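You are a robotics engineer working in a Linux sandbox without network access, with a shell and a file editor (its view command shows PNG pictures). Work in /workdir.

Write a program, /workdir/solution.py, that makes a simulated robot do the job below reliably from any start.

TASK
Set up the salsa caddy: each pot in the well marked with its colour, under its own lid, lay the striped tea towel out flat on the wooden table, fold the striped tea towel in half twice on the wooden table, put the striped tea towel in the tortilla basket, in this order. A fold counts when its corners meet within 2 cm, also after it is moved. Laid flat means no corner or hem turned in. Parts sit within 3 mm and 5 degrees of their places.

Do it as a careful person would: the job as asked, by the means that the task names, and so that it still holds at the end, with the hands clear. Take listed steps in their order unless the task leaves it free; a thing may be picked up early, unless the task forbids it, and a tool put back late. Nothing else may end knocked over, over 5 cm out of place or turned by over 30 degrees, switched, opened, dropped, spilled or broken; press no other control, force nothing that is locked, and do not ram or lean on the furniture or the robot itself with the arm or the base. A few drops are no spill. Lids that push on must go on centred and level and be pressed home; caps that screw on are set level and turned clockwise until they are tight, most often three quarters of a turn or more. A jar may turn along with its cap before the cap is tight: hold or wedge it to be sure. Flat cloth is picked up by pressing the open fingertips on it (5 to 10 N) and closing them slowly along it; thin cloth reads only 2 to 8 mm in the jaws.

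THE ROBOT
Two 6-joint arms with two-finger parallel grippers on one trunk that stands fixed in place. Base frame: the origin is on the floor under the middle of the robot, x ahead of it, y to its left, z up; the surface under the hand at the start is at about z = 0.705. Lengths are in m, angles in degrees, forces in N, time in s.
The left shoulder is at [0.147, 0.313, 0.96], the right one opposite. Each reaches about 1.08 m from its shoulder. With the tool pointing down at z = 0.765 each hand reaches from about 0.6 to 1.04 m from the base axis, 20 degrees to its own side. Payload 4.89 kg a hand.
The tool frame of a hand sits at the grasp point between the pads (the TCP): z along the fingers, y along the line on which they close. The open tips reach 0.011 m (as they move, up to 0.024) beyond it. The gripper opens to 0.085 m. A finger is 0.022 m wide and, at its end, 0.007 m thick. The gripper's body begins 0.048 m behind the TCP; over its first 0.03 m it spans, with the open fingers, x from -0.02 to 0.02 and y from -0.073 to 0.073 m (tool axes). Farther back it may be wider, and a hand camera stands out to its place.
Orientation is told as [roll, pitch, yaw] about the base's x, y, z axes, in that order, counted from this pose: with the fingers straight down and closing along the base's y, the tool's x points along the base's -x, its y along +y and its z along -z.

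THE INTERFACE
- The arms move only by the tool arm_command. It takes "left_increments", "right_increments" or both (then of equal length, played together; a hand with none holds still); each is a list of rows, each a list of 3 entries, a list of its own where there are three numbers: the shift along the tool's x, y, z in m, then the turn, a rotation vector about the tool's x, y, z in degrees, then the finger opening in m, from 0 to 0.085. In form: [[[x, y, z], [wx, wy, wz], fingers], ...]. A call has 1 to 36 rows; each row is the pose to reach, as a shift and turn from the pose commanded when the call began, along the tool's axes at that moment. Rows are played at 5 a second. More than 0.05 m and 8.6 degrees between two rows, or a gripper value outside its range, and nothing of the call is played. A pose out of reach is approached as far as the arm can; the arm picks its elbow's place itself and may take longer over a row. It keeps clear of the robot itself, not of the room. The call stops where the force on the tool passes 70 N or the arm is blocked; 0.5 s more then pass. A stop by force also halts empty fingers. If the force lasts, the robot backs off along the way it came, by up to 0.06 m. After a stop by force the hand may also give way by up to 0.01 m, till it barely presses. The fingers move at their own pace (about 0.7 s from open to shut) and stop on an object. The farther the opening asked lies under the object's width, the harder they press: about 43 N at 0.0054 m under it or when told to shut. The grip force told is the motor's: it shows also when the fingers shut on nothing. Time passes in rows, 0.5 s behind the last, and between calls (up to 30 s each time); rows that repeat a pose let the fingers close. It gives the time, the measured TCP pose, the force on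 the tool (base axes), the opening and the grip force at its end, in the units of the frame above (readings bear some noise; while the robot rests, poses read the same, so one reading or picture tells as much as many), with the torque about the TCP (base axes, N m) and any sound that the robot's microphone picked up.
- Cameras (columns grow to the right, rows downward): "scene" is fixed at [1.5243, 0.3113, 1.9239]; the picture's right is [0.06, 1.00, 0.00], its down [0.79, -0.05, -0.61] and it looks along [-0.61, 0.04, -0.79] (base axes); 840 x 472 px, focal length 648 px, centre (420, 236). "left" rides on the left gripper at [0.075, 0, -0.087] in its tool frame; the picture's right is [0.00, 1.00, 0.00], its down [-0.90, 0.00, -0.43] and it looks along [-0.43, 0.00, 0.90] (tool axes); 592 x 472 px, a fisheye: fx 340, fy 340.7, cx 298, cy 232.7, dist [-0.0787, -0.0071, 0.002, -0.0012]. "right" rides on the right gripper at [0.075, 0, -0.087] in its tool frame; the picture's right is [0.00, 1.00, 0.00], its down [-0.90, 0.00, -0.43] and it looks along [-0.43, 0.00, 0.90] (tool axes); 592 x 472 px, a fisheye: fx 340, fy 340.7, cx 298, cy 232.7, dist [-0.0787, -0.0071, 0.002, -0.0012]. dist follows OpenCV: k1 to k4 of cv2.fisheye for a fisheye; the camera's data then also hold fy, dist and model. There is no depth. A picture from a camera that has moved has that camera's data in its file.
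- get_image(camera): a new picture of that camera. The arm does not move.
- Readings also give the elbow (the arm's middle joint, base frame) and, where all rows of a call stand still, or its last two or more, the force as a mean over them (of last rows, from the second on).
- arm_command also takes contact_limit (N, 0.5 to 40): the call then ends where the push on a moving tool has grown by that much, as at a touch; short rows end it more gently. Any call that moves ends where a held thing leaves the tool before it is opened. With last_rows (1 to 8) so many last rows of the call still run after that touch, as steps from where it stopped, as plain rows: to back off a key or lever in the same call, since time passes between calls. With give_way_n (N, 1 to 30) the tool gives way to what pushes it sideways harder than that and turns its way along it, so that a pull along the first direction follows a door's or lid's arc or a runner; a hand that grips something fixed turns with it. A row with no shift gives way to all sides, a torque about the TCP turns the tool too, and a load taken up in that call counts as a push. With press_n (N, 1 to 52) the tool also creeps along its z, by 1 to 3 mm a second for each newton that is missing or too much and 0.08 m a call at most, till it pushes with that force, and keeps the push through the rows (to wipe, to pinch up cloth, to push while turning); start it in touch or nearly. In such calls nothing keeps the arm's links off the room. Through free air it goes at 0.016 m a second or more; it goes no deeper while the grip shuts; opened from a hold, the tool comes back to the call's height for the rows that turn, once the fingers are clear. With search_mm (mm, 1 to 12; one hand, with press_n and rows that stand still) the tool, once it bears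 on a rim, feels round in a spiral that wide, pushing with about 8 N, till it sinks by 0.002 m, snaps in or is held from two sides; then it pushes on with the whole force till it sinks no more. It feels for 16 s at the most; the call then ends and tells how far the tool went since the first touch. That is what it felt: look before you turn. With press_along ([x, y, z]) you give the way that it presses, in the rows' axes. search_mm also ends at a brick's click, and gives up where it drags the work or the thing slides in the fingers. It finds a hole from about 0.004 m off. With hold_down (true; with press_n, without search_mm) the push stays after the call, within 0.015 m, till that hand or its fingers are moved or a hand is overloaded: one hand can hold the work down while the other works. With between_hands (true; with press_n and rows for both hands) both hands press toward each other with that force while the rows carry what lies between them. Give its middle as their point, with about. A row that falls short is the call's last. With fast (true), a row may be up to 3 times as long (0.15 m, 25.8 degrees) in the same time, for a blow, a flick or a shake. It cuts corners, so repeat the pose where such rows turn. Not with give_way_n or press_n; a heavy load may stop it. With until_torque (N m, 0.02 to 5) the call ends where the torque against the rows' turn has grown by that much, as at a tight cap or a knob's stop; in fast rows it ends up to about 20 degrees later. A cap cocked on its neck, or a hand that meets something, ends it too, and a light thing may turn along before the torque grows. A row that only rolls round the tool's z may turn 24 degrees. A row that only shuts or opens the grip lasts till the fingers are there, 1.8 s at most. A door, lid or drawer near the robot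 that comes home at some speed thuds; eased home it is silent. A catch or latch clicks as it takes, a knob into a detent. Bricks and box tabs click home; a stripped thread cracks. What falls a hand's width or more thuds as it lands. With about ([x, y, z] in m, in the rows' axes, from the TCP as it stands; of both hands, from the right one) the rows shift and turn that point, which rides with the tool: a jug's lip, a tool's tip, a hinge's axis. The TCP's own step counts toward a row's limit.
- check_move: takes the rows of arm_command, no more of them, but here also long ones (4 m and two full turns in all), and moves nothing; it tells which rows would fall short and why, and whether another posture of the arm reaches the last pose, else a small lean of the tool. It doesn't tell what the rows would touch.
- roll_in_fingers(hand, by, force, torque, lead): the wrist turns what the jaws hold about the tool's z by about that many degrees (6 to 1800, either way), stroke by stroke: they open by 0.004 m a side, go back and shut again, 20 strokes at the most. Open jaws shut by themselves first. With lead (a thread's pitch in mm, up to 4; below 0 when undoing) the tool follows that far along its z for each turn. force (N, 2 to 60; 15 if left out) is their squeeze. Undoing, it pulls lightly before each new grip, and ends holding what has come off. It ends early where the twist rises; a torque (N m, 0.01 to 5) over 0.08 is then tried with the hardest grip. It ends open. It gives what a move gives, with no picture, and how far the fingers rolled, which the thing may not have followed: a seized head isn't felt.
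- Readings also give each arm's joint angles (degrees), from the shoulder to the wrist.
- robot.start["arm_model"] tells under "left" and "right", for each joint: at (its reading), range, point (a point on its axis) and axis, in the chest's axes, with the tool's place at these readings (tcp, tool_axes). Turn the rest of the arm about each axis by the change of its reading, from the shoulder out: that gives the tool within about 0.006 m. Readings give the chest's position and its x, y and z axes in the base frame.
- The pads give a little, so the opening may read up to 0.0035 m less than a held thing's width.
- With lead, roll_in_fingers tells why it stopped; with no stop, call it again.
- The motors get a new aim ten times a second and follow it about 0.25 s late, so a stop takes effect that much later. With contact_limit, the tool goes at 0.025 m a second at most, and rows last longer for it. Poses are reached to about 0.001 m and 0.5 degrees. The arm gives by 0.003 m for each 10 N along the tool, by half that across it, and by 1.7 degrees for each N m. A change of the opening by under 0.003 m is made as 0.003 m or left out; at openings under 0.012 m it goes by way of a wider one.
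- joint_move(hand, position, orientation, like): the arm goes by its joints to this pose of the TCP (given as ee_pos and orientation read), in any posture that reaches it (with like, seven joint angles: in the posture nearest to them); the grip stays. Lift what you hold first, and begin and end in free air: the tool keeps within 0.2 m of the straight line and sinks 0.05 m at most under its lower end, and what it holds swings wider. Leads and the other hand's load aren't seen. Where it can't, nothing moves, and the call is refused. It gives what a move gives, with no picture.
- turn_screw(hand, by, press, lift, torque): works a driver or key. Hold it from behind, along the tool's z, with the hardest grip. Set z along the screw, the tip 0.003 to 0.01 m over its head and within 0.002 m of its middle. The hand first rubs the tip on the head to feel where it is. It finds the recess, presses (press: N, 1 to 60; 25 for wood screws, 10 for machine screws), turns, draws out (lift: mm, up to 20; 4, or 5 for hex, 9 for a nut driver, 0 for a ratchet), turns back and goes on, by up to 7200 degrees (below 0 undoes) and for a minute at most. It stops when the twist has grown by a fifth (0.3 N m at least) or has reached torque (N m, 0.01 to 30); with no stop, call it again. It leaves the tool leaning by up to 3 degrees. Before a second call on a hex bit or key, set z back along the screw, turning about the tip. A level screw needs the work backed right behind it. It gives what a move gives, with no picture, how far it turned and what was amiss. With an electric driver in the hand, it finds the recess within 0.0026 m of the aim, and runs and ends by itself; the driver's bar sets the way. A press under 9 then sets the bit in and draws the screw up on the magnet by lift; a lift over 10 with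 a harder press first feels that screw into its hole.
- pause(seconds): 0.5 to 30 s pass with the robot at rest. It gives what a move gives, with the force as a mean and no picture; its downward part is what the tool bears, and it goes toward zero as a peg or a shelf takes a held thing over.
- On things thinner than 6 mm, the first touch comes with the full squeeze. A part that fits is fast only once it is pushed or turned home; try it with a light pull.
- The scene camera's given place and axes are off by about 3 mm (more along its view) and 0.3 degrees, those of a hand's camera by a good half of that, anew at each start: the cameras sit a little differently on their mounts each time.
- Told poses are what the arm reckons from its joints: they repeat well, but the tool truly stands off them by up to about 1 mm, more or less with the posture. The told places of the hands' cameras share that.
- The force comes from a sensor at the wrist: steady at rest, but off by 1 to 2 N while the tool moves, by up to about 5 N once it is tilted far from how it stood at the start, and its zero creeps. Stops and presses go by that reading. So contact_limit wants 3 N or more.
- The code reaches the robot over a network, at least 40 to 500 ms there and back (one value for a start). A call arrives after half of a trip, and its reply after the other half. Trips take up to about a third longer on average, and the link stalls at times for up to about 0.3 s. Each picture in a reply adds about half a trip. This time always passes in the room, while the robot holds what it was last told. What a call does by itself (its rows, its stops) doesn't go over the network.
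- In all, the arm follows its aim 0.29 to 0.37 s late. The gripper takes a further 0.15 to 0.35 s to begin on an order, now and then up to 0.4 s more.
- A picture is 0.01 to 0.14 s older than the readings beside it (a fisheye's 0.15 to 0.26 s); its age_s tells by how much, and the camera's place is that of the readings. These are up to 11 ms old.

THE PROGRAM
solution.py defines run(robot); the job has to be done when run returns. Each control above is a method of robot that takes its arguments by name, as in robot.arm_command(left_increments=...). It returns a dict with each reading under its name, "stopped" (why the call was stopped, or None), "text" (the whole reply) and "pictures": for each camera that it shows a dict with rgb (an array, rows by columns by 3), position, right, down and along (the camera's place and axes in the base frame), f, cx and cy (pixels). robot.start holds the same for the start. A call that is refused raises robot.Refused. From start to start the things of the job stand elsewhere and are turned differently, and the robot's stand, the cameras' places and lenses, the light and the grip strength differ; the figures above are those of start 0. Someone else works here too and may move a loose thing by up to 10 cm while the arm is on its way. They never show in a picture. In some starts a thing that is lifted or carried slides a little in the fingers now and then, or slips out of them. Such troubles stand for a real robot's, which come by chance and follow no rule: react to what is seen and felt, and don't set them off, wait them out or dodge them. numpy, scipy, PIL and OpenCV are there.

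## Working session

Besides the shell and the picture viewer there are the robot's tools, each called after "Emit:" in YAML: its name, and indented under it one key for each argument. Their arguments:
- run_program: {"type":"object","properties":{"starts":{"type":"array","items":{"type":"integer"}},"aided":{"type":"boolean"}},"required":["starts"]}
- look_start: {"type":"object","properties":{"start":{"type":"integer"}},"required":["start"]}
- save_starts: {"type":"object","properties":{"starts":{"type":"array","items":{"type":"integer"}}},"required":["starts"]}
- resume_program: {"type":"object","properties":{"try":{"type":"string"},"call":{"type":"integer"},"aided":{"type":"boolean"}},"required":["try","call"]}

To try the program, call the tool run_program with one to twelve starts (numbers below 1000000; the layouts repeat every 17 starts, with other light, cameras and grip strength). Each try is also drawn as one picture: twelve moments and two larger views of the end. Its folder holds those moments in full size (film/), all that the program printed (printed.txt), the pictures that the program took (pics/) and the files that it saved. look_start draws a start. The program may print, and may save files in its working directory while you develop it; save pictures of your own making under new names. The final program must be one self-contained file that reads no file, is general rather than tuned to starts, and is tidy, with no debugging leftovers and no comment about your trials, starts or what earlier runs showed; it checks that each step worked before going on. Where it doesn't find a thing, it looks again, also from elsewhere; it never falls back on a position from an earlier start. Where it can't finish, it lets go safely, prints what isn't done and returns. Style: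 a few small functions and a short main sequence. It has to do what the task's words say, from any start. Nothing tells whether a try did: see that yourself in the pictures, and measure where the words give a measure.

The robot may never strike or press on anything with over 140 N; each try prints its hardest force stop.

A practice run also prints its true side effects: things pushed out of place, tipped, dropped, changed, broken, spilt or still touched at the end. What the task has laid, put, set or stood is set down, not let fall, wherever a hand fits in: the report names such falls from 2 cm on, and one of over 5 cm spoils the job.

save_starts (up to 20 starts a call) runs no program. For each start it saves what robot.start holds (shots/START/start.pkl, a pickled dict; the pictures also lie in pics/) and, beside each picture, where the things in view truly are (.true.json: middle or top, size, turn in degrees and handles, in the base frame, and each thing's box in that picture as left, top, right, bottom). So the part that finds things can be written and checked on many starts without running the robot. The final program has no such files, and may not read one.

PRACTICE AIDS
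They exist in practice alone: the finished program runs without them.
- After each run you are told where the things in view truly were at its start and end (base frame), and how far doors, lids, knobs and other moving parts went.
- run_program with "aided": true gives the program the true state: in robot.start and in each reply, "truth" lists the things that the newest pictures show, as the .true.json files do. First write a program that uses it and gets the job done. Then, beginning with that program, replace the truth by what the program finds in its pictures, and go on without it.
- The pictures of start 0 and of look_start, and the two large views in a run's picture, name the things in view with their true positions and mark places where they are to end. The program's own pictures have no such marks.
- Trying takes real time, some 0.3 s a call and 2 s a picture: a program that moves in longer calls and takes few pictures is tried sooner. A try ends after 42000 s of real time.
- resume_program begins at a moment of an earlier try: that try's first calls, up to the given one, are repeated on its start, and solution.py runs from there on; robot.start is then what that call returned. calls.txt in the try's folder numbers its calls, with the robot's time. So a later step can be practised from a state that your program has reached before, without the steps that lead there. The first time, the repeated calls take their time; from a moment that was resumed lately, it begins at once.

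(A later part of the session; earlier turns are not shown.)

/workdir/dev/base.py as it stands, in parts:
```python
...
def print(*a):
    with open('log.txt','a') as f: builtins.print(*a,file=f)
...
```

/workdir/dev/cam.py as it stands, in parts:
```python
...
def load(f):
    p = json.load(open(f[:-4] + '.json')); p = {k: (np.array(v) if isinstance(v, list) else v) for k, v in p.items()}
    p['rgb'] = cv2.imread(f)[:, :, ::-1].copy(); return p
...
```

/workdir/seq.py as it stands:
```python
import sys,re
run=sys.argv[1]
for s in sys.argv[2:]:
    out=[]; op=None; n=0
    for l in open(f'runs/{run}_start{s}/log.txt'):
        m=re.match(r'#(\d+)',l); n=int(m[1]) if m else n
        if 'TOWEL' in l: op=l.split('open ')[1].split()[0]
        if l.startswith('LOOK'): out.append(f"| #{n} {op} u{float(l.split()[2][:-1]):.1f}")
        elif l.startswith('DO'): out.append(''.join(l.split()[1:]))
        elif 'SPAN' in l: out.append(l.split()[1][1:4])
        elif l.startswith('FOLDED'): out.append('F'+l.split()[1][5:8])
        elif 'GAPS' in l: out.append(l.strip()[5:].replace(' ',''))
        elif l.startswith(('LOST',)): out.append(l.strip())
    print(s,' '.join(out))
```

Emit:
run_program:
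  starts: [162,163,164,165,166,167,168,169,170,171,172,173]
  aided: true

```text
start 162: the program ran to its end; ended at 333 s after 126 calls; force stops 0; side effects: taco towel is still touched; picture: runs/097_start162/film.png
truly, at the start (base frame, m): salsa pot middle [0.786, 0.537, 0.738], turned -91.0 degrees; salsa lid middle [0.669, 0.428, 0.728], turned 15.0 degrees; salsa pot middle [0.794, 0.42, 0.738], turned -109.0 degrees; salsa lid middle [0.68, 0.649, 0.728], turned -58.0 degrees; salsa pot middle [0.776, 0.634, 0.738], turned -45.0 degrees; salsa lid middle [0.69, 0.538, 0.728], turned -91.0 degrees; striped tea towel middle [0.68, 0.192, 0.728], its own corners [[0.654, 0.154, 0.706], [0.657, 0.307, 0.706], [0.726, 0.266, 0.706], [0.72, 0.028, 0.706]], 23% lying open; wooden table top [0.786, -0.136, 0.705], turned 0.0 degrees; tortilla basket top [0.886, 0.213, 0.709], turned -87.0 degrees; salsa caddy middle [0.567, 0.52, 0.717], turned -90.0 degrees; salsa pot board middle [0.738, 0.537, 0.709], turned -91.0 degrees; teal gym shorts middle [0.57, -0.283, 0.74], its own corners (two of the hem, then the upper outer ends) [[0.619, -0.294, 0.706], [0.614, -0.177, 0.706], [0.503, -0.164, 0.71], [0.48, -0.312, 0.707]], the middle of its top edge [0.549, -0.206, 0.706], 18% lying open; coffee mill crank middle [0.79, -0.337, 0.903], turned to 0.0 degrees (shut 0.0, open 360.0); coffee mill drawer middle [0.768, -0.27, 0.737], slid to 0.0 (shut 0.0, open 0.075); coffee mill middle [0.79, -0.27, 0.788], turned -90.0 degrees
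truly, at the end (base frame, m): salsa pot middle [0.786, 0.537, 0.738], turned -91.0 degrees; salsa lid middle [0.669, 0.428, 0.728], turned 15.0 degrees; salsa pot middle [0.794, 0.42, 0.738], turned -109.0 degrees; salsa lid middle [0.68, 0.649, 0.728], turned -58.0 degrees; salsa pot middle [0.776, 0.634, 0.738], turned -45.0 degrees; salsa lid middle [0.69, 0.538, 0.728], turned -91.0 degrees; striped tea towel middle [0.556, 0.121, 0.713], its own corners [[0.699, -0.098, 0.706], [0.685, 0.338, 0.706], [0.522, 0.288, 0.729], [0.505, -0.061, 0.718]], 74% lying open; wooden table top [0.786, -0.136, 0.705], turned 0.0 degrees; tortilla basket top [0.92, 0.212, 0.709], turned -90.0 degrees; teal gym shorts middle [0.57, -0.283, 0.74], its own corners (two of the hem, then the upper outer ends) [[0.619, -0.294, 0.706], [0.614, -0.176, 0.706], [0.503, -0.164, 0.71], [0.48, -0.312, 0.707]], the middle of its top edge [0.549, -0.206, 0.706], 18% lying open; salsa caddy middle [0.567, 0.52, 0.717], turned -90.0 degrees; salsa pot board middle [0.738, 0.537, 0.709], turned -91.0 degrees; coffee mill drawer middle [0.768, -0.27, 0.737], slid to 0.0 (shut 0.0, open 0.075); coffee mill middle [0.79, -0.27, 0.788], turned -90.0 degrees; coffee pad middle [0.9, -0.175, 0.723], turned 0.0 degrees; coffee pad middle [0.9, -0.175, 0.711], turned 0.0 degrees
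truly, parts that move: coffee mill crank turns from 0 (shut) to 360 (open) degrees: 0 at the start, 0 to 0 on the way, 0 at the end; coffee mill drawer slides from 0 (shut) to 75 (open) mm: 0 at the start, 0 to 0 on the way, 0 at the end
flat #115 [436, 404, 313, 311] 0.95 0.721; TIME UP at 126

start 163: the program ran to its end; ended at 329 s after 148 calls; force stops 0; side effects: taco towel is still touched; picture: runs/097_start163/film.png
truly, at the start (base frame, m): salsa pot middle [0.84, 0.526, 0.738], turned -90.0 degrees; salsa lid middle [0.757, 0.396, 0.727], turned 8.0 degrees; salsa pot middle [0.877, 0.407, 0.738], turned -101.0 degrees; salsa lid middle [0.749, 0.641, 0.728], turned -177.0 degrees; salsa pot middle [0.84, 0.612, 0.738], turned -90.0 degrees; salsa lid middle [0.742, 0.552, 0.728], turned 23.0 degrees; striped tea towel middle [0.686, 0.158, 0.734], its own corners [[0.671, 0.12, 0.706], [0.642, 0.256, 0.706], [0.699, 0.236, 0.706], [0.69, 0.01, 0.706]], 21% lying open; wooden table top [0.836, -0.136, 0.705], turned 0.0 degrees; tortilla basket top [0.941, 0.186, 0.709], turned -94.0 degrees; salsa caddy middle [0.617, 0.52, 0.717], turned -90.0 degrees; teal gym shorts middle [0.62, -0.283, 0.74], its own corners (two of the hem, then the upper outer ends) [[0.669, -0.294, 0.706], [0.664, -0.177, 0.706], [0.553, -0.164, 0.71], [0.53, -0.312, 0.707]], the middle of its top edge [0.599, -0.206, 0.706], 18% lying open; coffee mill crank middle [0.84, -0.337, 0.903], turned to 0.0 degrees (shut 0.0, open 360.0); salsa pot board middle [0.792, 0.526, 0.709], turned -90.0 degrees; coffee mill drawer middle [0.818, -0.27, 0.737], slid to 0.0 (shut 0.0, open 0.075); coffee mill middle [0.84, -0.27, 0.788], turned -90.0 degrees
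truly, at the end (base frame, m): salsa pot middle [0.84, 0.526, 0.738], turned -90.0 degrees; salsa lid middle [0.757, 0.396, 0.727], turned 8.0 degrees; salsa pot middle [0.877, 0.407, 0.738], turned -101.0 degrees; salsa lid middle [0.749, 0.641, 0.728], turned -177.0 degrees; salsa pot middle [0.84, 0.612, 0.738], turned -90.0 degrees; salsa lid middle [0.742, 0.552, 0.728], turned 23.0 degrees; striped tea towel middle [0.669, 0.122, 0.708], its own corners [[0.798, -0.054, 0.706], [0.8, 0.286, 0.72], [0.53, 0.349, 0.706], [0.512, -0.085, 0.706]], 89% lying open; wooden table top [0.836, -0.136, 0.705], turned 0.0 degrees; tortilla basket top [0.974, 0.187, 0.709], turned -90.0 degrees; tortilla basket middle [0.974, 0.187, 0.725], turned -90.0 degrees; coffee pad middle [0.95, -0.175, 0.723], turned 0.0 degrees; coffee pad middle [0.95, -0.175, 0.711], turned 0.0 degrees; coffee mill drawer middle [0.818, -0.27, 0.737], slid to 0.0 (shut 0.0, open 0.075); coffee mill middle [0.84, -0.27, 0.788], turned -90.0 degrees; salsa pot board middle [0.792, 0.526, 0.709], turned -90.0 degrees; teal gym shorts middle [0.62, -0.283, 0.74], its own corners (two of the hem, then the upper outer ends) [[0.669, -0.294, 0.706], [0.664, -0.177, 0.706], [0.553, -0.164, 0.71], [0.53, -0.312, 0.707]], the middle of its top edge [0.599, -0.206, 0.706], 18% lying open
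truly, parts that move: coffee mill crank turns from 0 (shut) to 360 (open) degrees: 0 at the start, 0 to 0 on the way, 0 at the end; coffee mill drawer slides from 0 (shut) to 75 (open) mm: 0 at the start, 0 to 0 on the way, 0 at the end
TIME UP at 148

start 164: the program ran to its end; ended at 374 s after 174 calls; force stops 0; side effects: taco towel is still touched; picture: runs/097_start164/film.png
truly, at the start (base frame, m): salsa pot middle [0.735, 0.58, 0.738], turned -90.0 degrees; salsa lid middle [0.624, 0.459, 0.728], turned -40.0 degrees; salsa pot middle [0.766, 0.445, 0.735], turned 34.0 degrees; salsa lid middle [0.621, 0.712, 0.726], turned -20.0 degrees; salsa pot middle [0.726, 0.699, 0.738], turned -149.0 degrees; salsa lid middle [0.639, 0.58, 0.728], turned -90.0 degrees; striped tea towel middle [0.569, 0.256, 0.729], its own corners [[0.554, 0.218, 0.706], [0.563, 0.37, 0.706], [0.601, 0.304, 0.706], [0.604, 0.1, 0.706]], 22% lying open; wooden table top [0.736, -0.087, 0.705], turned 0.0 degrees; tortilla basket top [0.876, 0.24, 0.709], turned -90.0 degrees; salsa caddy middle [0.517, 0.57, 0.717], turned -90.0 degrees; salsa pot board middle [0.687, 0.58, 0.709], turned -90.0 degrees; teal gym shorts middle [0.52, -0.233, 0.74], its own corners (two of the hem, then the upper outer ends) [[0.569, -0.244, 0.706], [0.564, -0.127, 0.706], [0.453, -0.114, 0.71], [0.43, -0.262, 0.707]], the middle of its top edge [0.499, -0.156, 0.706], 18% lying open; coffee mill crank middle [0.74, -0.287, 0.903], turned to 0.0 degrees (shut 0.0, open 360.0); coffee mill middle [0.74, -0.22, 0.788], turned -90.0 degrees; coffee mill drawer middle [0.718, -0.22, 0.737], slid to 0.0 (shut 0.0, open 0.075); coffee pad middle [0.85, -0.125, 0.723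], turned 0.0 degrees
truly, at the end (base frame, m): salsa pot middle [0.735, 0.58, 0.738], turned -90.0 degrees; salsa lid middle [0.624, 0.459, 0.728], turned -40.0 degrees; salsa pot middle [0.766, 0.445, 0.735], turned 34.0 degrees; salsa lid middle [0.621, 0.712, 0.726], turned -20.0 degrees; salsa pot middle [0.726, 0.699, 0.738], turned -149.0 degrees; salsa lid middle [0.639, 0.58, 0.728], turned -90.0 degrees; striped tea towel middle [0.515, 0.167, 0.712], its own corners [[0.651, -0.057, 0.707], [0.657, 0.377, 0.706], [0.464, 0.357, 0.719], [0.456, -0.021, 0.727]], 78% lying open; wooden table top [0.736, -0.087, 0.705], turned 0.0 degrees; tortilla basket top [0.876, 0.24, 0.709], turned -90.0 degrees; salsa caddy middle [0.517, 0.57, 0.717], turned -90.0 degrees; teal gym shorts middle [0.52, -0.233, 0.74], its own corners (two of the hem, then the upper outer ends) [[0.569, -0.244, 0.706], [0.564, -0.126, 0.706], [0.453, -0.114, 0.71], [0.43, -0.262, 0.707]], the middle of its top edge [0.499, -0.156, 0.706], 18% lying open; salsa pot board middle [0.687, 0.58, 0.709], turned -90.0 degrees; coffee mill drawer middle [0.718, -0.22, 0.737], slid to 0.0 (shut 0.0, open 0.075); coffee mill middle [0.74, -0.22, 0.788], turned -90.0 degrees; coffee pad middle [0.85, -0.125, 0.723], turned 0.0 degrees; coffee pad middle [0.85, -0.125, 0.711], turned 0.0 degrees
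truly, parts that move: coffee mill crank turns from 0 (shut) to 360 (open) degrees: 0 at the start, 0 to 0 on the way, 0 at the end; coffee mill drawer slides from 0 (shut) to 75 (open) mm: 0 at the start, 0 to 0 on the way, 0 at the end
flat #64 [431, 433, 310, 311] 0.98 0.714; flipped #94 [429, 432, 307, 313] 0.98 0.714; flat #163 [428, 426, 307, 307] 0.98 0.716; TIME UP at 174

start 165: the program ran to its end; ended at 344 s after 142 calls; force stops 0; side effects: taco towel is still touched; picture: runs/097_start165/film.png
truly, at the start (base frame, m): salsa pot middle [0.785, 0.615, 0.738], turned 134.0 degrees; salsa lid middle [0.668, 0.45, 0.726], turned 179.0 degrees; salsa pot middle [0.78, 0.519, 0.738], turned -5.0 degrees; salsa lid middle [0.689, 0.666, 0.728], turned -90.0 degrees; salsa pot middle [0.793, 0.7, 0.738], turned -11.0 degrees; salsa lid middle [0.689, 0.58, 0.728], turned -90.0 degrees; striped tea towel middle [0.6, 0.228, 0.731], its own corners [[0.593, 0.192, 0.706], [0.56, 0.331, 0.706], [0.618, 0.31, 0.706], [0.618, 0.078, 0.706]], 19% lying open; wooden table top [0.786, -0.087, 0.705], turned 0.0 degrees; tortilla basket top [0.889, 0.25, 0.709], turned -84.0 degrees; teal gym shorts middle [0.57, -0.233, 0.74], its own corners (two of the hem, then the upper outer ends) [[0.619, -0.244, 0.706], [0.614, -0.127, 0.706], [0.503, -0.114, 0.71], [0.48, -0.262, 0.707]], the middle of its top edge [0.549, -0.156, 0.706], 18% lying open; coffee mill crank middle [0.79, -0.287, 0.903], turned to 0.0 degrees (shut 0.0, open 360.0); salsa caddy middle [0.567, 0.57, 0.717], turned -90.0 degrees; coffee mill middle [0.79, -0.22, 0.788], turned -90.0 degrees; coffee mill drawer middle [0.768, -0.22, 0.737], slid to 0.0 (shut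 0.0, open 0.075)
truly, at the end (base frame, m): salsa pot middle [0.785, 0.615, 0.738], turned 134.0 degrees; salsa lid middle [0.668, 0.45, 0.726], turned 179.0 degrees; salsa pot middle [0.78, 0.519, 0.738], turned -5.0 degrees; salsa lid middle [0.689, 0.666, 0.728], turned -90.0 degrees; salsa pot middle [0.793, 0.7, 0.738], turned -11.0 degrees; salsa lid middle [0.689, 0.58, 0.728], turned -90.0 degrees; striped tea towel middle [0.553, 0.175, 0.707], its own corners [[0.686, -0.05, 0.708], [0.692, 0.376, 0.723], [0.511, 0.389, 0.709], [0.508, -0.024, 0.719]], 78% lying open; wooden table top [0.786, -0.087, 0.705], turned 0.0 degrees; tortilla basket top [0.923, 0.252, 0.709], turned -90.0 degrees; coffee mill drawer middle [0.768, -0.22, 0.737], slid to 0.0 (shut 0.0, open 0.075); teal gym shorts middle [0.57, -0.233, 0.74], its own corners (two of the hem, then the upper outer ends) [[0.619, -0.244, 0.706], [0.614, -0.127, 0.706], [0.503, -0.114, 0.71], [0.48, -0.262, 0.707]], the middle of its top edge [0.549, -0.156, 0.706], 18% lying open; salsa pot board middle [0.737, 0.58, 0.709], turned -90.0 degrees; salsa caddy middle [0.567, 0.57, 0.717], turned -90.0 degrees; coffee mill middle [0.79, -0.22, 0.788], turned -90.0 degrees; coffee pad middle [0.9, -0.125, 0.723], turned 0.0 degrees; coffee pad middle [0.9, -0.125, 0.711], turned 0.0 degrees
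truly, parts that move: coffee mill crank turns from 0 (shut) to 360 (open) degrees: 0 at the start, 0 to 0 on the way, 0 at the end; coffee mill drawer slides from 0 (shut) to 75 (open) mm: 0 at the start, 0 to 0 on the way, 0 at the end
flat #124 [431, 418, 313, 306] 0.96 0.717; TIME UP at 142

start 166: the program ran to its end; ended at 356 s after 145 calls; force stops 0; side effects: none; picture: runs/097_start166/film.png
truly, at the start (base frame, m): salsa pot middle [0.835, 0.58, 0.738], turned -90.0 degrees; salsa lid middle [0.714, 0.475, 0.728], turned 2.0 degrees; salsa pot middle [0.825, 0.442, 0.735], turned -44.0 degrees; salsa lid middle [0.739, 0.666, 0.728], turned -90.0 degrees; salsa pot middle [0.819, 0.721, 0.734], turned -65.0 degrees; salsa lid middle [0.739, 0.58, 0.728], turned -90.0 degrees; striped tea towel middle [0.678, 0.178, 0.731], its own corners [[0.668, 0.144, 0.706], [0.683, 0.3, 0.706], [0.707, 0.261, 0.723], [0.707, 0.021, 0.706]], 21% lying open; wooden table top [0.836, -0.087, 0.705], turned 0.0 degrees; tortilla basket top [0.938, 0.233, 0.709], turned -98.0 degrees; teal gym shorts middle [0.62, -0.233, 0.74], its own corners (two of the hem, then the upper outer ends) [[0.669, -0.244, 0.706], [0.664, -0.127, 0.706], [0.553, -0.114, 0.71], [0.53, -0.262, 0.707]], the middle of its top edge [0.599, -0.156, 0.706], 18% lying open; coffee mill crank middle [0.84, -0.287, 0.903], turned to 0.0 degrees (shut 0.0, open 360.0); coffee mill drawer middle [0.818, -0.22, 0.737], slid to 0.0 (shut 0.0, open 0.075); coffee mill middle [0.84, -0.22, 0.788], turned -90.0 degrees
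truly, at the end (base frame, m): salsa pot middle [0.835, 0.58, 0.738], turned -90.0 degrees; salsa lid middle [0.714, 0.475, 0.728], turned 2.0 degrees; salsa pot middle [0.825, 0.442, 0.735], turned -44.0 degrees; salsa lid middle [0.739, 0.666, 0.728], turned -90.0 degrees; salsa pot middle [0.819, 0.721, 0.734], turned -65.0 degrees; salsa lid middle [0.739, 0.58, 0.728], turned -90.0 degrees; striped tea towel middle [0.598, 0.163, 0.711], its own corners [[0.777, 0.089, 0.715], [0.556, 0.412, 0.706], [0.731, 0.256, 0.706], [0.561, -0.046, 0.706]], 55% lying open; wooden table top [0.836, -0.087, 0.705], turned 0.0 degrees; tortilla basket top [0.97, 0.231, 0.709], turned -90.0 degrees; teal gym shorts middle [0.62, -0.233, 0.74], its own corners (two of the hem, then the upper outer ends) [[0.669, -0.244, 0.706], [0.664, -0.126, 0.706], [0.553, -0.114, 0.71], [0.53, -0.262, 0.707]], the middle of its top edge [0.599, -0.156, 0.706], 18% lying open; salsa caddy middle [0.617, 0.57, 0.717], turned -90.0 degrees; salsa pot board middle [0.787, 0.58, 0.709], turned -90.0 degrees; coffee mill drawer middle [0.818, -0.22, 0.737], slid to 0.0 (shut 0.0, open 0.075); coffee mill middle [0.84, -0.22, 0.788], turned -90.0 degrees; coffee mill crank middle [0.84, -0.287, 0.903], turned to 0.0 degrees (shut 0.0, open 360.0); mug middle [0.794, -0.381, 0.751], turned 150.0 degrees
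truly, parts that move: coffee mill crank turns from 0 (shut) to 360 (open) degrees: 0 at the start, 0 to 0 on the way, 0 at the end; coffee mill drawer slides from 0 (shut) to 75 (open) mm: 0 at the start, 0 to 0 on the way, 0 at the end
flat #82 [433, 423, 306, 315] 0.98 0.718; flipped #112 [428, 434, 308, 311] 0.99 0.714; TIME UP at 145

start 167: the program ran to its end; ended at 359 s after 131 calls; force stops 0; side effects: taco towel is still touched; picture: runs/097_start167/film.png
truly, at the start (base frame, m): salsa pot middle [0.785, 0.63, 0.738], turned -90.0 degrees; salsa lid middle [0.689, 0.544, 0.728], turned -90.0 degrees; salsa pot middle [0.764, 0.553, 0.738], turned 26.0 degrees; salsa lid middle [0.718, 0.761, 0.726], turned -48.0 degrees; salsa pot middle [0.803, 0.765, 0.735], turned -173.0 degrees; salsa lid middle [0.689, 0.63, 0.728], turned -90.0 degrees; striped tea towel middle [0.624, 0.237, 0.73], its own corners [[0.64, 0.226, 0.706], [0.582, 0.36, 0.706], [0.641, 0.321, 0.706], [0.636, 0.078, 0.706]], 22% lying open; wooden table top [0.786, -0.036, 0.705], turned 0.0 degrees; tortilla basket top [0.924, 0.313, 0.709], turned -102.0 degrees; salsa caddy middle [0.567, 0.62, 0.717], turned -90.0 degrees; teal gym shorts middle [0.57, -0.183, 0.74], its own corners (two of the hem, then the upper outer ends) [[0.619, -0.194, 0.706], [0.614, -0.077, 0.706], [0.503, -0.064, 0.71], [0.48, -0.212, 0.707]], the middle of its top edge [0.549, -0.106, 0.706], 18% lying open; salsa pot board middle [0.737, 0.63, 0.709], turned -90.0 degrees; coffee mill crank middle [0.79, -0.237, 0.903], turned to 0.0 degrees (shut 0.0, open 360.0); coffee mill middle [0.79, -0.17, 0.788], turned -90.0 degrees; coffee mill drawer middle [0.768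, -0.17, 0.737], slid to 0.0 (shut 0.0, open 0.075)
truly, at the end (base frame, m): salsa pot middle [0.785, 0.63, 0.738], turned -90.0 degrees; salsa lid middle [0.689, 0.544, 0.728], turned -90.0 degrees; salsa pot middle [0.764, 0.553, 0.738], turned 26.0 degrees; salsa lid middle [0.718, 0.761, 0.726], turned -48.0 degrees; salsa pot middle [0.803, 0.765, 0.735], turned -173.0 degrees; salsa lid middle [0.689, 0.63, 0.728], turned -90.0 degrees; striped tea towel middle [0.547, 0.24, 0.712], its own corners [[0.715, 0.189, 0.706], [0.534, 0.458, 0.712], [0.649, 0.346, 0.706], [0.479, -0.015, 0.706]], 51% lying open; wooden table top [0.786, -0.036, 0.705], turned 0.0 degrees; tortilla basket top [0.931, 0.314, 0.709], turned -90.0 degrees; salsa caddy middle [0.567, 0.62, 0.717], turned -90.0 degrees; tortilla basket middle [0.931, 0.314, 0.725], turned -90.0 degrees; salsa pot board middle [0.737, 0.63, 0.709], turned -90.0 degrees; coffee pad middle [0.9, -0.075, 0.723], turned 0.0 degrees; coffee pad middle [0.9, -0.075, 0.711], turned 0.0 degrees; coffee mill drawer middle [0.768, -0.17, 0.737], slid to 0.0 (shut 0.0, open 0.075); coffee mill middle [0.79, -0.17, 0.788], turned -90.0 degrees
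truly, parts that move: coffee mill crank turns from 0 (shut) to 360 (open) degrees: 0 at the start, 0 to 0 on the way, 0 at the end; coffee mill drawer slides from 0 (shut) to 75 (open) mm: 0 at the start, 0 to 0 on the way, 0 at the end
TIME UP at 131

start 168: the program ran to its end; ended at 357 s after 143 calls; force stops 0; side effects: taco towel is still touched; picture: runs/097_start168/film.png
truly, at the start (base frame, m): salsa pot middle [0.775, 0.627, 0.738], turned -92.0 degrees; salsa lid middle [0.676, 0.545, 0.728], turned -92.0 degrees; salsa pot middle [0.769, 0.525, 0.738], turned 1.0 degrees; salsa lid middle [0.665, 0.745, 0.728], turned -157.0 degrees; salsa pot middle [0.799, 0.768, 0.734], turned -102.0 degrees; salsa lid middle [0.706, 0.624, 0.728], turned -178.0 degrees; striped tea towel middle [0.653, 0.241, 0.73], its own corners [[0.636, 0.21, 0.706], [0.612, 0.354, 0.706], [0.7, 0.315, 0.706], [0.67, 0.085, 0.706]], 21% lying open; wooden table top [0.786, -0.036, 0.705], turned 0.0 degrees; tortilla basket top [0.89, 0.309, 0.709], turned -78.0 degrees; salsa caddy middle [0.567, 0.62, 0.717], turned -90.0 degrees; teal gym shorts middle [0.57, -0.183, 0.74], its own corners (two of the hem, then the upper outer ends) [[0.619, -0.194, 0.706], [0.614, -0.077, 0.706], [0.503, -0.064, 0.71], [0.48, -0.212, 0.707]], the middle of its top edge [0.549, -0.106, 0.706], 18% lying open; coffee mill crank middle [0.79, -0.237, 0.903], turned to 0.0 degrees (shut 0.0, open 360.0); salsa pot board middle [0.727, 0.629, 0.709], turned -92.0 degrees; coffee mill middle [0.79, -0.17, 0.788], turned -90.0 degrees; coffee mill drawer middle [0.768, -0.17, 0.737], slid to 0.0 (shut 0.0, open 0.075)
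truly, at the end (base frame, m): salsa pot middle [0.775, 0.627, 0.738], turned -92.0 degrees; salsa lid middle [0.676, 0.545, 0.728], turned -92.0 degrees; salsa pot middle [0.769, 0.525, 0.738], turned 1.0 degrees; salsa lid middle [0.665, 0.745, 0.728], turned -157.0 degrees; salsa pot middle [0.799, 0.768, 0.734], turned -102.0 degrees; salsa lid middle [0.706, 0.624, 0.728], turned -178.0 degrees; striped tea towel middle [0.603, 0.231, 0.707], its own corners [[0.45, 0.019, 0.706], [0.455, 0.448, 0.709], [0.734, 0.39, 0.706], [0.758, 0.021, 0.708]], 95% lying open; wooden table top [0.786, -0.036, 0.705], turned 0.0 degrees; tortilla basket top [0.924, 0.307, 0.709], turned -90.0 degrees; salsa caddy middle [0.567, 0.62, 0.717], turned -90.0 degrees; coffee mill crank middle [0.79, -0.237, 0.903], turned to 0.0 degrees (shut 0.0, open 360.0); salsa pot board middle [0.727, 0.629, 0.709], turned -92.0 degrees; teal gym shorts middle [0.57, -0.183, 0.74], its own corners (two of the hem, then the upper outer ends) [[0.619, -0.194, 0.706], [0.613, -0.076, 0.706], [0.503, -0.064, 0.71], [0.48, -0.212, 0.707]], the middle of its top edge [0.549, -0.106, 0.706], 18% lying open; coffee mill middle [0.79, -0.17, 0.788], turned -90.0 degrees; coffee mill drawer middle [0.768, -0.17, 0.737], slid to 0.0 (shut 0.0, open 0.075); mug middle [0.744, -0.331, 0.751], turned 150.0 degrees
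truly, parts that move: coffee mill crank turns from 0 (shut) to 360 (open) degrees: 0 at the start, 0 to 0 on the way, 0 at the end; coffee mill drawer slides from 0 (shut) to 75 (open) mm: 0 at the start, 0 to 0 on the way, 0 at the end
flat #58 [430, 436, 313, 305] 0.99 0.714; TIME UP at 143

start 169: the program ran to its end; ended at 336 s after 131 calls; force stops 0; side effects: taco towel is still touched; picture: runs/097_start169/film.png
truly, at the start (base frame, m): salsa pot middle [0.737, 0.487, 0.738], turned -91.0 degrees; salsa lid middle [0.64, 0.403, 0.728], turned -91.0 degrees; salsa pot middle [0.743, 0.392, 0.738], turned -41.0 degrees; salsa lid middle [0.642, 0.575, 0.728], turned -91.0 degrees; salsa pot middle [0.752, 0.628, 0.734], turned -118.0 degrees; salsa lid middle [0.641, 0.489, 0.728], turned -91.0 degrees; striped tea towel middle [0.587, 0.211, 0.731], its own corners [[0.574, 0.172, 0.706], [0.567, 0.314, 0.706], [0.615, 0.276, 0.706], [0.62, 0.043, 0.706]], 21% lying open; wooden table top [0.736, -0.136, 0.705], turned 0.0 degrees; tortilla basket top [0.872, 0.19, 0.709], turned -90.0 degrees; salsa caddy middle [0.517, 0.52, 0.717], turned -90.0 degrees; salsa pot board middle [0.689, 0.488, 0.709], turned -91.0 degrees; teal gym shorts middle [0.52, -0.283, 0.74], its own corners (two of the hem, then the upper outer ends) [[0.569, -0.294, 0.706], [0.564, -0.177, 0.706], [0.453, -0.164, 0.71], [0.43, -0.312, 0.707]], the middle of its top edge [0.499, -0.206, 0.706], 18% lying open; coffee mill crank middle [0.74, -0.337, 0.903], turned to 0.0 degrees (shut 0.0, open 360.0); coffee mill middle [0.74, -0.27, 0.788], turned -90.0 degrees; coffee mill drawer middle [0.718, -0.27, 0.737], slid to 0.0 (shut 0.0, open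 0.075); coffee pad middle [0.85, -0.175, 0.723], turned 0.0 degrees
truly, at the end (base frame, m): salsa pot middle [0.737, 0.487, 0.738], turned -91.0 degrees; salsa lid middle [0.64, 0.403, 0.728], turned -91.0 degrees; salsa pot middle [0.743, 0.392, 0.738], turned -41.0 degrees; salsa lid middle [0.642, 0.575, 0.728], turned -91.0 degrees; salsa pot middle [0.752, 0.628, 0.734], turned -118.0 degrees; salsa lid middle [0.641, 0.489, 0.728], turned -91.0 degrees; striped tea towel middle [0.592, 0.006, 0.766], its own corners [[0.711, -0.11, 0.711], [0.554, 0.229, 0.725], [0.448, 0.029, 0.707], [0.634, -0.119, 0.901]], 30% lying open; wooden table top [0.736, -0.136, 0.705], turned 0.0 degrees; tortilla basket top [0.872, 0.19, 0.709], turned -90.0 degrees; coffee mill crank middle [0.74, -0.337, 0.903], turned to 0.0 degrees (shut 0.0, open 360.0); coffee mill middle [0.74, -0.27, 0.788], turned -90.0 degrees; coffee mill drawer middle [0.718, -0.27, 0.737], slid to 0.0 (shut 0.0, open 0.075); teal gym shorts middle [0.52, -0.283, 0.74], its own corners (two of the hem, then the upper outer ends) [[0.569, -0.294, 0.706], [0.564, -0.176, 0.706], [0.453, -0.164, 0.71], [0.43, -0.312, 0.707]], the middle of its top edge [0.499, -0.206, 0.706], 18% lying open; coffee pad middle [0.85, -0.175, 0.723], turned 0.0 degrees; salsa caddy middle [0.517, 0.52, 0.717], turned -90.0 degrees; coffee pad middle [0.85, -0.175, 0.711], turned 0.0 degrees
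truly, parts that move: coffee mill crank turns from 0 (shut) to 360 (open) degrees: 0 at the start, 0 to 0 on the way, 0 at the end; coffee mill drawer slides from 0 (shut) to 75 (open) mm: 0 at the start, 0 to 0 on the way, 0 at the end
flat #68 [436, 434, 305, 309] 0.99 0.716; flipped #112 [431, 434, 306, 311] 1.0 0.717; TIME UP at 131

start 170: the program ran to its end; ended at 374 s after 160 calls; force stops 0; side effects: none; picture: runs/097_start170/film.png
truly, at the start (base frame, m): salsa pot middle [0.709, 0.655, 0.738], turned 2.0 degrees; salsa lid middle [0.626, 0.592, 0.728], turned -94.0 degrees; salsa pot middle [0.727, 0.568, 0.738], turned 96.0 degrees; salsa lid middle [0.638, 0.796, 0.728], turned -56.0 degrees; salsa pot middle [0.729, 0.808, 0.735], turned -21.0 degrees; salsa lid middle [0.632, 0.678, 0.728], turned -94.0 degrees; striped tea towel middle [0.561, 0.314, 0.73], its own corners [[0.536, 0.28, 0.706], [0.52, 0.426, 0.706], [0.589, 0.386, 0.706], [0.626, 0.153, 0.706]], 23% lying open; wooden table top [0.736, 0.014, 0.705], turned 0.0 degrees; tortilla basket top [0.87, 0.339, 0.709], turned -99.0 degrees; coffee mill crank middle [0.74, -0.187, 0.903], turned to 0.0 degrees (shut 0.0, open 360.0); teal gym shorts middle [0.52, -0.133, 0.74], its own corners (two of the hem, then the upper outer ends) [[0.569, -0.144, 0.706], [0.564, -0.027, 0.706], [0.453, -0.014, 0.71], [0.43, -0.162, 0.707]], the middle of its top edge [0.499, -0.056, 0.706], 18% lying open; coffee mill middle [0.74, -0.12, 0.788], turned -90.0 degrees; coffee mill drawer middle [0.718, -0.12, 0.737], slid to 0.0 (shut 0.0, open 0.075); salsa caddy middle [0.517, 0.67, 0.717], turned -90.0 degrees; salsa pot board middle [0.68, 0.675, 0.709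], turned -94.0 degrees; coffee pad middle [0.85, -0.025, 0.723], turned 0.0 degrees
truly, at the end (base frame, m): salsa pot middle [0.709, 0.655, 0.738], turned 2.0 degrees; salsa lid middle [0.626, 0.592, 0.728], turned -94.0 degrees; salsa pot middle [0.727, 0.568, 0.738], turned 96.0 degrees; salsa lid middle [0.638, 0.796, 0.728], turned -56.0 degrees; salsa pot middle [0.729, 0.808, 0.735], turned -21.0 degrees; salsa lid middle [0.632, 0.678, 0.728], turned -94.0 degrees; striped tea towel middle [0.574, 0.279, 0.707], its own corners [[0.416, 0.063, 0.706], [0.427, 0.492, 0.718], [0.729, 0.495, 0.706], [0.728, 0.064, 0.706]], 99% lying open; wooden table top [0.736, 0.014, 0.705], turned 0.0 degrees; tortilla basket top [0.878, 0.339, 0.709], turned -90.0 degrees; coffee mill crank middle [0.74, -0.187, 0.903], turned to 0.0 degrees (shut 0.0, open 360.0); teal gym shorts middle [0.52, -0.133, 0.74], its own corners (two of the hem, then the upper outer ends) [[0.569, -0.144, 0.706], [0.563, -0.025, 0.706], [0.452, -0.014, 0.71], [0.43, -0.162, 0.707]], the middle of its top edge [0.499, -0.056, 0.706], 18% lying open; coffee mill middle [0.74, -0.12, 0.788], turned -90.0 degrees; coffee mill drawer middle [0.718, -0.12, 0.737], slid to 0.0 (shut 0.0, open 0.075); mug middle [0.694, -0.281, 0.751], turned 150.0 degrees
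truly, parts that move: coffee mill crank turns from 0 (shut) to 360 (open) degrees: 0 at the start, 0 to 0 on the way, 0 at the end; coffee mill drawer slides from 0 (shut) to 75 (open) mm: 0 at the start, 0 to 0 on the way, 0 at the end
flat #160 [429, 431, 312, 302] 0.99 0.718; TIME UP at 160

start 171: the program ran to its end; ended at 338 s after 136 calls; force stops 0; side effects: taco towel is still touched; picture: runs/097_start171/film.png
truly, at the start (base frame, m): salsa pot middle [0.835, 0.53, 0.738], turned -90.0 degrees; salsa lid middle [0.746, 0.4, 0.727], turned 36.0 degrees; salsa pot middle [0.835, 0.444, 0.738], turned -90.0 degrees; salsa lid middle [0.752, 0.609, 0.728], turned -80.0 degrees; salsa pot middle [0.835, 0.616, 0.738], turned -90.0 degrees; salsa lid middle [0.739, 0.53, 0.728], turned -90.0 degrees; striped tea towel middle [0.657, 0.198, 0.732], its own corners [[0.635, 0.168, 0.706], [0.633, 0.309, 0.706], [0.696, 0.272, 0.726], [0.679, 0.057, 0.706]], 18% lying open; wooden table top [0.836, -0.136, 0.705], turned 0.0 degrees; tortilla basket top [0.961, 0.187, 0.709], turned -96.0 degrees; salsa caddy middle [0.617, 0.52, 0.717], turned -90.0 degrees; teal gym shorts middle [0.62, -0.283, 0.74], its own corners (two of the hem, then the upper outer ends) [[0.669, -0.294, 0.706], [0.664, -0.177, 0.706], [0.553, -0.164, 0.71], [0.53, -0.312, 0.707]], the middle of its top edge [0.599, -0.206, 0.706], 18% lying open; salsa pot board middle [0.787, 0.53, 0.709], turned -90.0 degrees; coffee mill drawer middle [0.818, -0.27, 0.737], slid to 0.0 (shut 0.0, open 0.075); coffee mill middle [0.84, -0.27, 0.788], turned -90.0 degrees; coffee mill crank middle [0.84, -0.337, 0.903], turned to 0.0 degrees (shut 0.0, open 360.0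)
truly, at the end (base frame, m): salsa pot middle [0.835, 0.53, 0.738], turned -90.0 degrees; salsa lid middle [0.746, 0.4, 0.727], turned 36.0 degrees; salsa pot middle [0.835, 0.444, 0.738], turned -90.0 degrees; salsa lid middle [0.752, 0.609, 0.728], turned -80.0 degrees; salsa pot middle [0.835, 0.616, 0.738], turned -90.0 degrees; salsa lid middle [0.739, 0.53, 0.728], turned -90.0 degrees; striped tea towel middle [0.607, 0.14, 0.713], its own corners [[0.531, -0.109, 0.722], [0.805, 0.21, 0.707], [0.531, 0.335, 0.75], [0.664, 0.088, 0.708]], 52% lying open; wooden table top [0.836, -0.136, 0.705], turned 0.0 degrees; tortilla basket top [0.982, 0.186, 0.709], turned -90.0 degrees; teal gym shorts middle [0.621, -0.28, 0.739], its own corners (two of the hem, then the upper outer ends) [[0.669, -0.294, 0.706], [0.673, -0.161, 0.706], [0.554, -0.162, 0.706], [0.53, -0.312, 0.707]], the middle of its top edge [0.599, -0.206, 0.706], 19% lying open; salsa caddy middle [0.617, 0.52, 0.717], turned -90.0 degrees; salsa pot board middle [0.787, 0.53, 0.709], turned -90.0 degrees; coffee mill drawer middle [0.818, -0.27, 0.737], slid to 0.0 (shut 0.0, open 0.075); coffee mill middle [0.84, -0.27, 0.788], turned -90.0 degrees; coffee mill crank middle [0.84, -0.337, 0.903], turned to 0.0 degrees (shut 0.0, open 360.0); coffee pad middle [0.95, -0.175, 0.723], turned 0.0 degrees
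truly, parts that move: coffee mill drawer slides from 0 (shut) to 75 (open) mm: 0 at the start, 0 to 0 on the way, 0 at the end; coffee mill crank turns from 0 (shut) to 360 (open) degrees: 0 at the start, 0 to 0 on the way, 0 at the end
TIME UP at 136

start 172: the program ran to its end; ended at 389 s after 183 calls; force stops 0; side effects: taco towel is still touched; picture: runs/097_start172/film.png
truly, at the start (base frame, m): salsa pot middle [0.735, 0.63, 0.738], turned -90.0 degrees; salsa lid middle [0.639, 0.544, 0.728], turned -90.0 degrees; salsa pot middle [0.716, 0.495, 0.735], turned -168.0 degrees; salsa lid middle [0.637, 0.769, 0.725], turned -113.0 degrees; salsa pot middle [0.755, 0.721, 0.738], turned -54.0 degrees; salsa lid middle [0.624, 0.647, 0.728], turned -161.0 degrees; striped tea towel middle [0.65, 0.265, 0.735], its own corners [[0.64, 0.231, 0.706], [0.638, 0.375, 0.711], [0.686, 0.345, 0.716], [0.655, 0.111, 0.706]], 19% lying open; wooden table top [0.736, -0.036, 0.705], turned 0.0 degrees; tortilla basket top [0.828, 0.291, 0.709], turned -85.0 degrees; salsa caddy middle [0.517, 0.62, 0.717], turned -90.0 degrees; teal gym shorts middle [0.52, -0.183, 0.74], its own corners (two of the hem, then the upper outer ends) [[0.569, -0.194, 0.706], [0.564, -0.077, 0.706], [0.453, -0.064, 0.71], [0.43, -0.212, 0.707]], the middle of its top edge [0.499, -0.106, 0.706], 18% lying open; salsa pot board middle [0.687, 0.63, 0.709], turned -90.0 degrees; coffee mill crank middle [0.74, -0.237, 0.903], turned to 0.0 degrees (shut 0.0, open 360.0); coffee mill middle [0.74, -0.17, 0.788], turned -90.0 degrees; coffee mill drawer middle [0.718, -0.17, 0.737], slid to 0.0 (shut 0.0, open 0.075); coffee pad middle [0.85, -0.075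, 0.723], turned 0.0 degrees
truly, at the end (base frame, m): salsa pot middle [0.735, 0.63, 0.738], turned -90.0 degrees; salsa lid middle [0.639, 0.544, 0.728], turned -90.0 degrees; salsa pot middle [0.716, 0.495, 0.735], turned -168.0 degrees; salsa lid middle [0.637, 0.769, 0.725], turned -113.0 degrees; salsa pot middle [0.755, 0.721, 0.738], turned -54.0 degrees; salsa lid middle [0.624, 0.647, 0.728], turned -161.0 degrees; striped tea towel middle [0.585, 0.02, 0.716], its own corners [[0.686, 0.025, 0.714], [0.573, 0.196, 0.707], [0.573, -0.058, 0.76], [0.448, -0.064, 0.72]], 34% lying open; wooden table top [0.736, -0.036, 0.705], turned 0.0 degrees; tortilla basket top [0.861, 0.287, 0.709], turned -90.0 degrees; salsa caddy middle [0.517, 0.62, 0.717], turned -90.0 degrees; teal gym shorts middle [0.52, -0.184, 0.74], its own corners (two of the hem, then the upper outer ends) [[0.569, -0.194, 0.706], [0.561, -0.076, 0.706], [0.451, -0.068, 0.711], [0.43, -0.212, 0.707]], the middle of its top edge [0.499, -0.106, 0.706], 17% lying open; salsa pot board middle [0.687, 0.63, 0.709], turned -90.0 degrees; coffee mill drawer middle [0.718, -0.17, 0.737], slid to 0.0 (shut 0.0, open 0.075); coffee mill middle [0.74, -0.17, 0.788], turned -90.0 degrees; coffee mill crank middle [0.74, -0.237, 0.903], turned to 0.0 degrees (shut 0.0, open 360.0); mug middle [0.694, -0.331, 0.751], turned 150.0 degrees
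truly, parts that move: coffee mill crank turns from 0 (shut) to 360 (open) degrees: 0 at the start, 0 to 0 on the way, 0 at the end; coffee mill drawer slides from 0 (shut) to 75 (open) mm: 0 at the start, 0 to 0 on the way, 0 at the end
flat #85 [429, 434, 313, 305] 0.99 0.717; flipped #115 [432, 430, 310, 314] 1.0 0.716; flat #129 [429, 423, 315, 313] 0.99 0.714; flipped #159 [428, 431, 316, 310] 0.98 0.715; TIME UP at 183

start 173: the program ran to its end; ended at 376 s after 170 calls; force stops 0; side effects: taco towel is still touched; picture: runs/097_start173/film.png
truly, at the start (base frame, m): salsa pot middle [0.844, 0.578, 0.738], turned -93.0 degrees; salsa lid middle [0.744, 0.497, 0.728], turned -93.0 degrees; salsa pot middle [0.824, 0.488, 0.738], turned 5.0 degrees; salsa lid middle [0.769, 0.674, 0.728], turned -80.0 degrees; salsa pot middle [0.849, 0.664, 0.738], turned -93.0 degrees; salsa lid middle [0.729, 0.573, 0.728], turned 91.0 degrees; striped tea towel middle [0.715, 0.18, 0.733], its own corners [[0.696, 0.145, 0.706], [0.665, 0.281, 0.706], [0.729, 0.262, 0.711], [0.722, 0.032, 0.706]], 22% lying open; wooden table top [0.836, -0.087, 0.705], turned 0.0 degrees; tortilla basket top [0.944, 0.252, 0.709], turned -80.0 degrees; teal gym shorts middle [0.62, -0.233, 0.74], its own corners (two of the hem, then the upper outer ends) [[0.669, -0.244, 0.706], [0.664, -0.127, 0.706], [0.553, -0.114, 0.71], [0.53, -0.262, 0.707]], the middle of its top edge [0.599, -0.156, 0.706], 18% lying open; salsa caddy middle [0.617, 0.57, 0.717], turned -90.0 degrees; coffee mill crank middle [0.84, -0.287, 0.903], turned to 0.0 degrees (shut 0.0, open 360.0); coffee mill drawer middle [0.818, -0.22, 0.737], slid to 0.0 (shut 0.0, open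 0.075); coffee mill middle [0.84, -0.22, 0.788], turned -90.0 degrees; salsa pot board middle [0.797, 0.581, 0.709], turned -93.0 degrees
truly, at the end (base frame, m): salsa pot middle [0.844, 0.578, 0.738], turned -93.0 degrees; salsa lid middle [0.744, 0.497, 0.728], turned -93.0 degrees; salsa pot middle [0.824, 0.488, 0.738], turned 5.0 degrees; salsa lid middle [0.769, 0.674, 0.728], turned -80.0 degrees; salsa pot middle [0.849, 0.664, 0.738], turned -93.0 degrees; salsa lid middle [0.729, 0.573, 0.728], turned 91.0 degrees; striped tea towel middle [0.602, 0.169, 0.708], its own corners [[0.709, -0.028, 0.706], [0.741, 0.333, 0.706], [0.59, 0.394, 0.707], [0.617, -0.019, 0.721]], 63% lying open; wooden table top [0.836, -0.087, 0.705], turned 0.0 degrees; tortilla basket top [0.977, 0.252, 0.709], turned -90.0 degrees; teal gym shorts middle [0.62, -0.233, 0.74], its own corners (two of the hem, then the upper outer ends) [[0.669, -0.244, 0.706], [0.662, -0.125, 0.706], [0.552, -0.115, 0.71], [0.53, -0.262, 0.707]], the middle of its top edge [0.599, -0.156, 0.706], 18% lying open; coffee mill drawer middle [0.818, -0.22, 0.737], slid to 0.0 (shut 0.0, open 0.075); coffee mill middle [0.84, -0.22, 0.788], turned -90.0 degrees; tortilla basket middle [0.977, 0.252, 0.725], turned -90.0 degrees; salsa caddy middle [0.617, 0.57, 0.717], turned -90.0 degrees; salsa pot board middle [0.797, 0.581, 0.709], turned -93.0 degrees; coffee pad middle [0.95, -0.125, 0.723], turned 0.0 degrees
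truly, parts that move: coffee mill crank turns from 0 (shut) to 360 (open) degrees: 0 at the start, 0 to 0 on the way, 0 at the end; coffee mill drawer slides from 0 (shut) to 75 (open) mm: 0 at the start, 0 to 0 on the way, 0 at the end
flat #80 [430, 437, 313, 300] 0.98 0.72; flipped #124 [433, 434, 306, 310] 0.99 0.715; TIME UP at 170
```

```bash
cd /workdir; python3 seq.py 097 162 163 164 165 166 167 168 169 170 171 172 173; grep -h "LOST" runs/097_*/log.txt | sort | uniq -c
```

```text
162 | #19 0.24 u20.9 open .32 .43 | #62 0.59 u11.5 hem1.0 .24 | #76 0.57 u12.3 open .44 | #101 0.58 u17.9 hem1.0 .33 | #115 0.95 u1.0 forcedflip1.0 .33
163 | #19 0.21 u22.8 open LOST Lost() | #43 0.3 u20.0 open .35 LOST Lost() | #85 0.32 u19.1 open .40 | #110 0.45 u16.0 hem-1.0 .32 | #124 0.53 u13.3 hem-1.0 .31 | #138 0.59 u11.6 hem1.0 .34
164 | #11 0.22 u22.1 open .41 | #36 0.71 u8.0 hem1.0 .33 | #50 0.96 u1.9 hem-1.0 .34 | #64 0.98 u0.7 forcedflip1.0 .34 | #80 0.8 u6.3 hem1.0 .34 | #94 0.98 u0.7 open LOST Lost() | #110 0.48 u14.8 open .43 | #135 0.57 u17.3 hem1.0 .3 | #149 0.91 u2.7 hem-1.0 .34 | #163 0.98 u0.8 forcedflip1.0 .34
165 | #19 0.19 u23.1 open .36 .43 | #57 0.58 u12.2 hem1.0 .32 | #71 0.79 u7.5 hem1.0 .33 | #85 0.83 u8.6 open .44 | #110 0.55 u16.4 hem1.0 .32 | #124 0.96 u0.9 forcedflip1.0 .34 | #140 0.78 u6.4 hem1.0
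166 | #19 0.21 u22.7 open .40 | #49 0.57 u12.6 hem1.0 .29 | #63 0.96 u1.3 hem1.0 .32 | #77 0.97 u1.3 stroke1 | #82 0.98 u0.7 forcedflip1.0 .34 | #98 0.82 u5.3 hem1.0 .34 | #112 0.99 u0.7 open .44
167 | #19 0.22 u22.1 open .36 LOST Lost() | #49 0.3 u20.7 open .44 | #74 0.53 u13.8 hem1.0 .29 | #88 0.75 u7.2 hem1.0 .28 | #102 0.72 u7.7 open .42 | #127 0.54 u15.3 hem1.0
168 | #19 0.21 u21.7 open .44 | #44 0.49 u14.8 hem1.0 .34 | #58 0.99 u0.9 forcedflip1.0 .34 | #74 0.81 u5.1 hem-1.0 .34 | #88 0.8 u5.5 open .44 | #113 0.6 u11.8 hem1.0 .33 | #127 0.85 u6.8 hem-1.0 .33 | #141 0.94 u1.9 stroke1
169 | #11 0.21 u22.2 open .28 .38 | #54 0.53 u13.4 hem1.0 .34 | #68 0.99 u0.8 forcedflip1.0 .34 | #84 0.79 u6.1 hem1.0 .34 | #98 0.99 u1.8 hem-1.0 .34 | #112 1.0 u0.6 open
170 | #19 0.23 u27.5 open .41 | #52 0.44 u15.8 hem1.0 .34 | #66 0.99 u1.8 hem-1.0 .34 | #80 1.0 u2.0 stroke1 | #85 1.0 u1.9 flip-1.0 .34 | #99 0.81 u5.3 open .44 | #124 0.57 u12.4 hem1.0 .31 | #138 0.86 u5.6 hem-1.0 .33 | #152 0.99 u1.3 stroke2 | #160 0.99 u1.0
171 | #19 0.18 u23.3 open .44 | #44 0.5 u16.6 open .44 | #69 0.62 u11.1 hem1.0 .33 | #83 0.98 u2.0 hem1.0 .33 | #97 0.98 u2.0 stroke1 | #102 0.98 u2.0 flip1.0 .33 | #116 0.8 u6.0 open .43
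172 | #19 0.18 u22.4 open .43 LOST Lost() | #46 0.34 u18.9 open .42 | #71 0.62 u12.1 hem1.0 .34 | #85 0.99 u0.7 forcedflip1.0 .34 | #101 0.78 u6.0 hem1.0 .34 | #115 1.0 u0.7 open LOST Lost() | #129 0.99 u0.8 forcedflip1.0 .34 | #145 0.79 u5.9 hem1.0 .34 | #159 0.98 u0.7 open .44
173 | #19 0.22 u21.9 open LOST Lost() | #30 0.21 u21.9 open LOST Lost() | #41 0.23 u21.4 open .43 | #66 0.7 u8.5 hem1.0 .34 | #80 0.98 u0.8 forcedflip1.0 .34 | #96 0.8 u5.2 hem1.0 .34 | #110 1.0 u1.0 hem1.0 .34 | #124 0.99 u0.8 open .44 | #151 0.61 u12.9 hem-1.0 .31 | #165 0.68 u9.0 hem1.0
      8 LOST Lost()
```

```bash
cd /workdir; cat t54.py; python3 t54.py 097 162:115 165:124 166:82 170:85:99:160 171:102:116 164:80 2>&1 | tail; for s in 162:115 165:124 166:82 170:85 171:102; do a=${s%:*}; n=${s#*:}; grep -A3 "^#$n PIC" runs/097_start$a/log.txt | grep -E "TOWEL|LOOK"; python3 - <<E
import json
t=[x for x in json.load(open('runs/097_start$a/truth%03d.json'%$n)) if 'tea towel' in x['name']][0]; print($a,t['own_corners'],t['lies_open'])
E
done
```

```text
exec(open('t50.py').read().split("def cases")[0])
run=sys.argv[1]; ims=[]
for a in sys.argv[2:]:
    s,*ns=a.split(':'); E=events(run,s); d=f'runs/{run}_start{s}'; g=colour_gains(load(f'{d}/pics/000_left.png'))
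    for n in map(int,ns):
        i=[k for k,(l,p,m) in enumerate(E) if p and m==n][0]; pic=balanced(load(E[i][1]),g)
        x,y,_=pic['position']; G=Grid((x-.13,x+.3),(y-.29,y+.29),.002); F=Grid((x-.13,x+.3),(y-.29,y+.29),.0016)
        im=sample(pic,F.points(TABLE+.002))[0][...,::-1].clip(0,255).astype(np.uint8).copy()
        U=lambda p: tuple(int(v) for v in ((np.asarray(p)[:2]-F.origin)/F.cell)[::-1])
        T=[t for t in truth(run,s,n) if 'towel' in t['name']]
        if T:
            for k,c in enumerate(T[0]['own_corners']): cv2.circle(im,U(c),3,(0,160,0),-1); cv2.putText(im,str(k),U(np.add(c,.004)),0,.4,(0,110,0))
        seen=0
        for l,p,m in E[i+1:]:
            if l.startswith('LOOK') and seen: break
            seen|=l.startswith('LOOK')
            if "'contact_limit': 4" in l: cv2.circle(im,U(pos(l)),5,(255,0,0),2)
            if 'SPAN' in l or 'GRIP' in l: break
        cv2.putText(im,f'{s}#{n}',(2,14),0,.5,(0,0,0)); ims.append(im[:265,:360])
ims+=[0*ims[0]]*(-len(ims)%4); cv2.imwrite('viz/a.png',np.vstack([np.hstack(ims[i:i+4]) for i in range(0,len(ims),4)]))
LOOK [0.98, 0.98] [0.8, 0.8, 1.2, 0.9] [0.314, 0.443]
162 [[0.453, -0.087, 0.706], [0.476, 0.348, 0.706], [0.785, 0.314, 0.711], [0.766, -0.09, 0.706]] 0.95
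LOOK [0.97, 0.91] [0.6, 0.7, 0.7, 0.6] [0.313, 0.437]
165 [[0.46, -0.036, 0.706], [0.476, 0.395, 0.706], [0.782, 0.389, 0.709], [0.773, -0.029, 0.71]] 0.96
LOOK [0.99, 0.68] [0.6, 0.8, 0.6, 0.7] [0.314, 0.438]
166 [[0.508, -0.037, 0.706], [0.517, 0.396, 0.706], [0.832, 0.383, 0.708], [0.814, -0.04, 0.706]] 0.98
LOOK [1.01, 1.86] [0.7, 0.6, 2.3, 0.8] [0.317, 0.441]
170 [[0.72, 0.043, 0.712], [0.712, 0.462, 0.706], [0.414, 0.482, 0.706], [0.408, 0.051, 0.706]] 1.0
LOOK [0.99, 2.01] [2.5, 1.6, 0.9, 0.8] [0.316, 0.447]
171 [[0.519, -0.111, 0.706], [0.509, 0.32, 0.706], [0.821, 0.321, 0.709], [0.818, -0.104, 0.706]] 0.98
```

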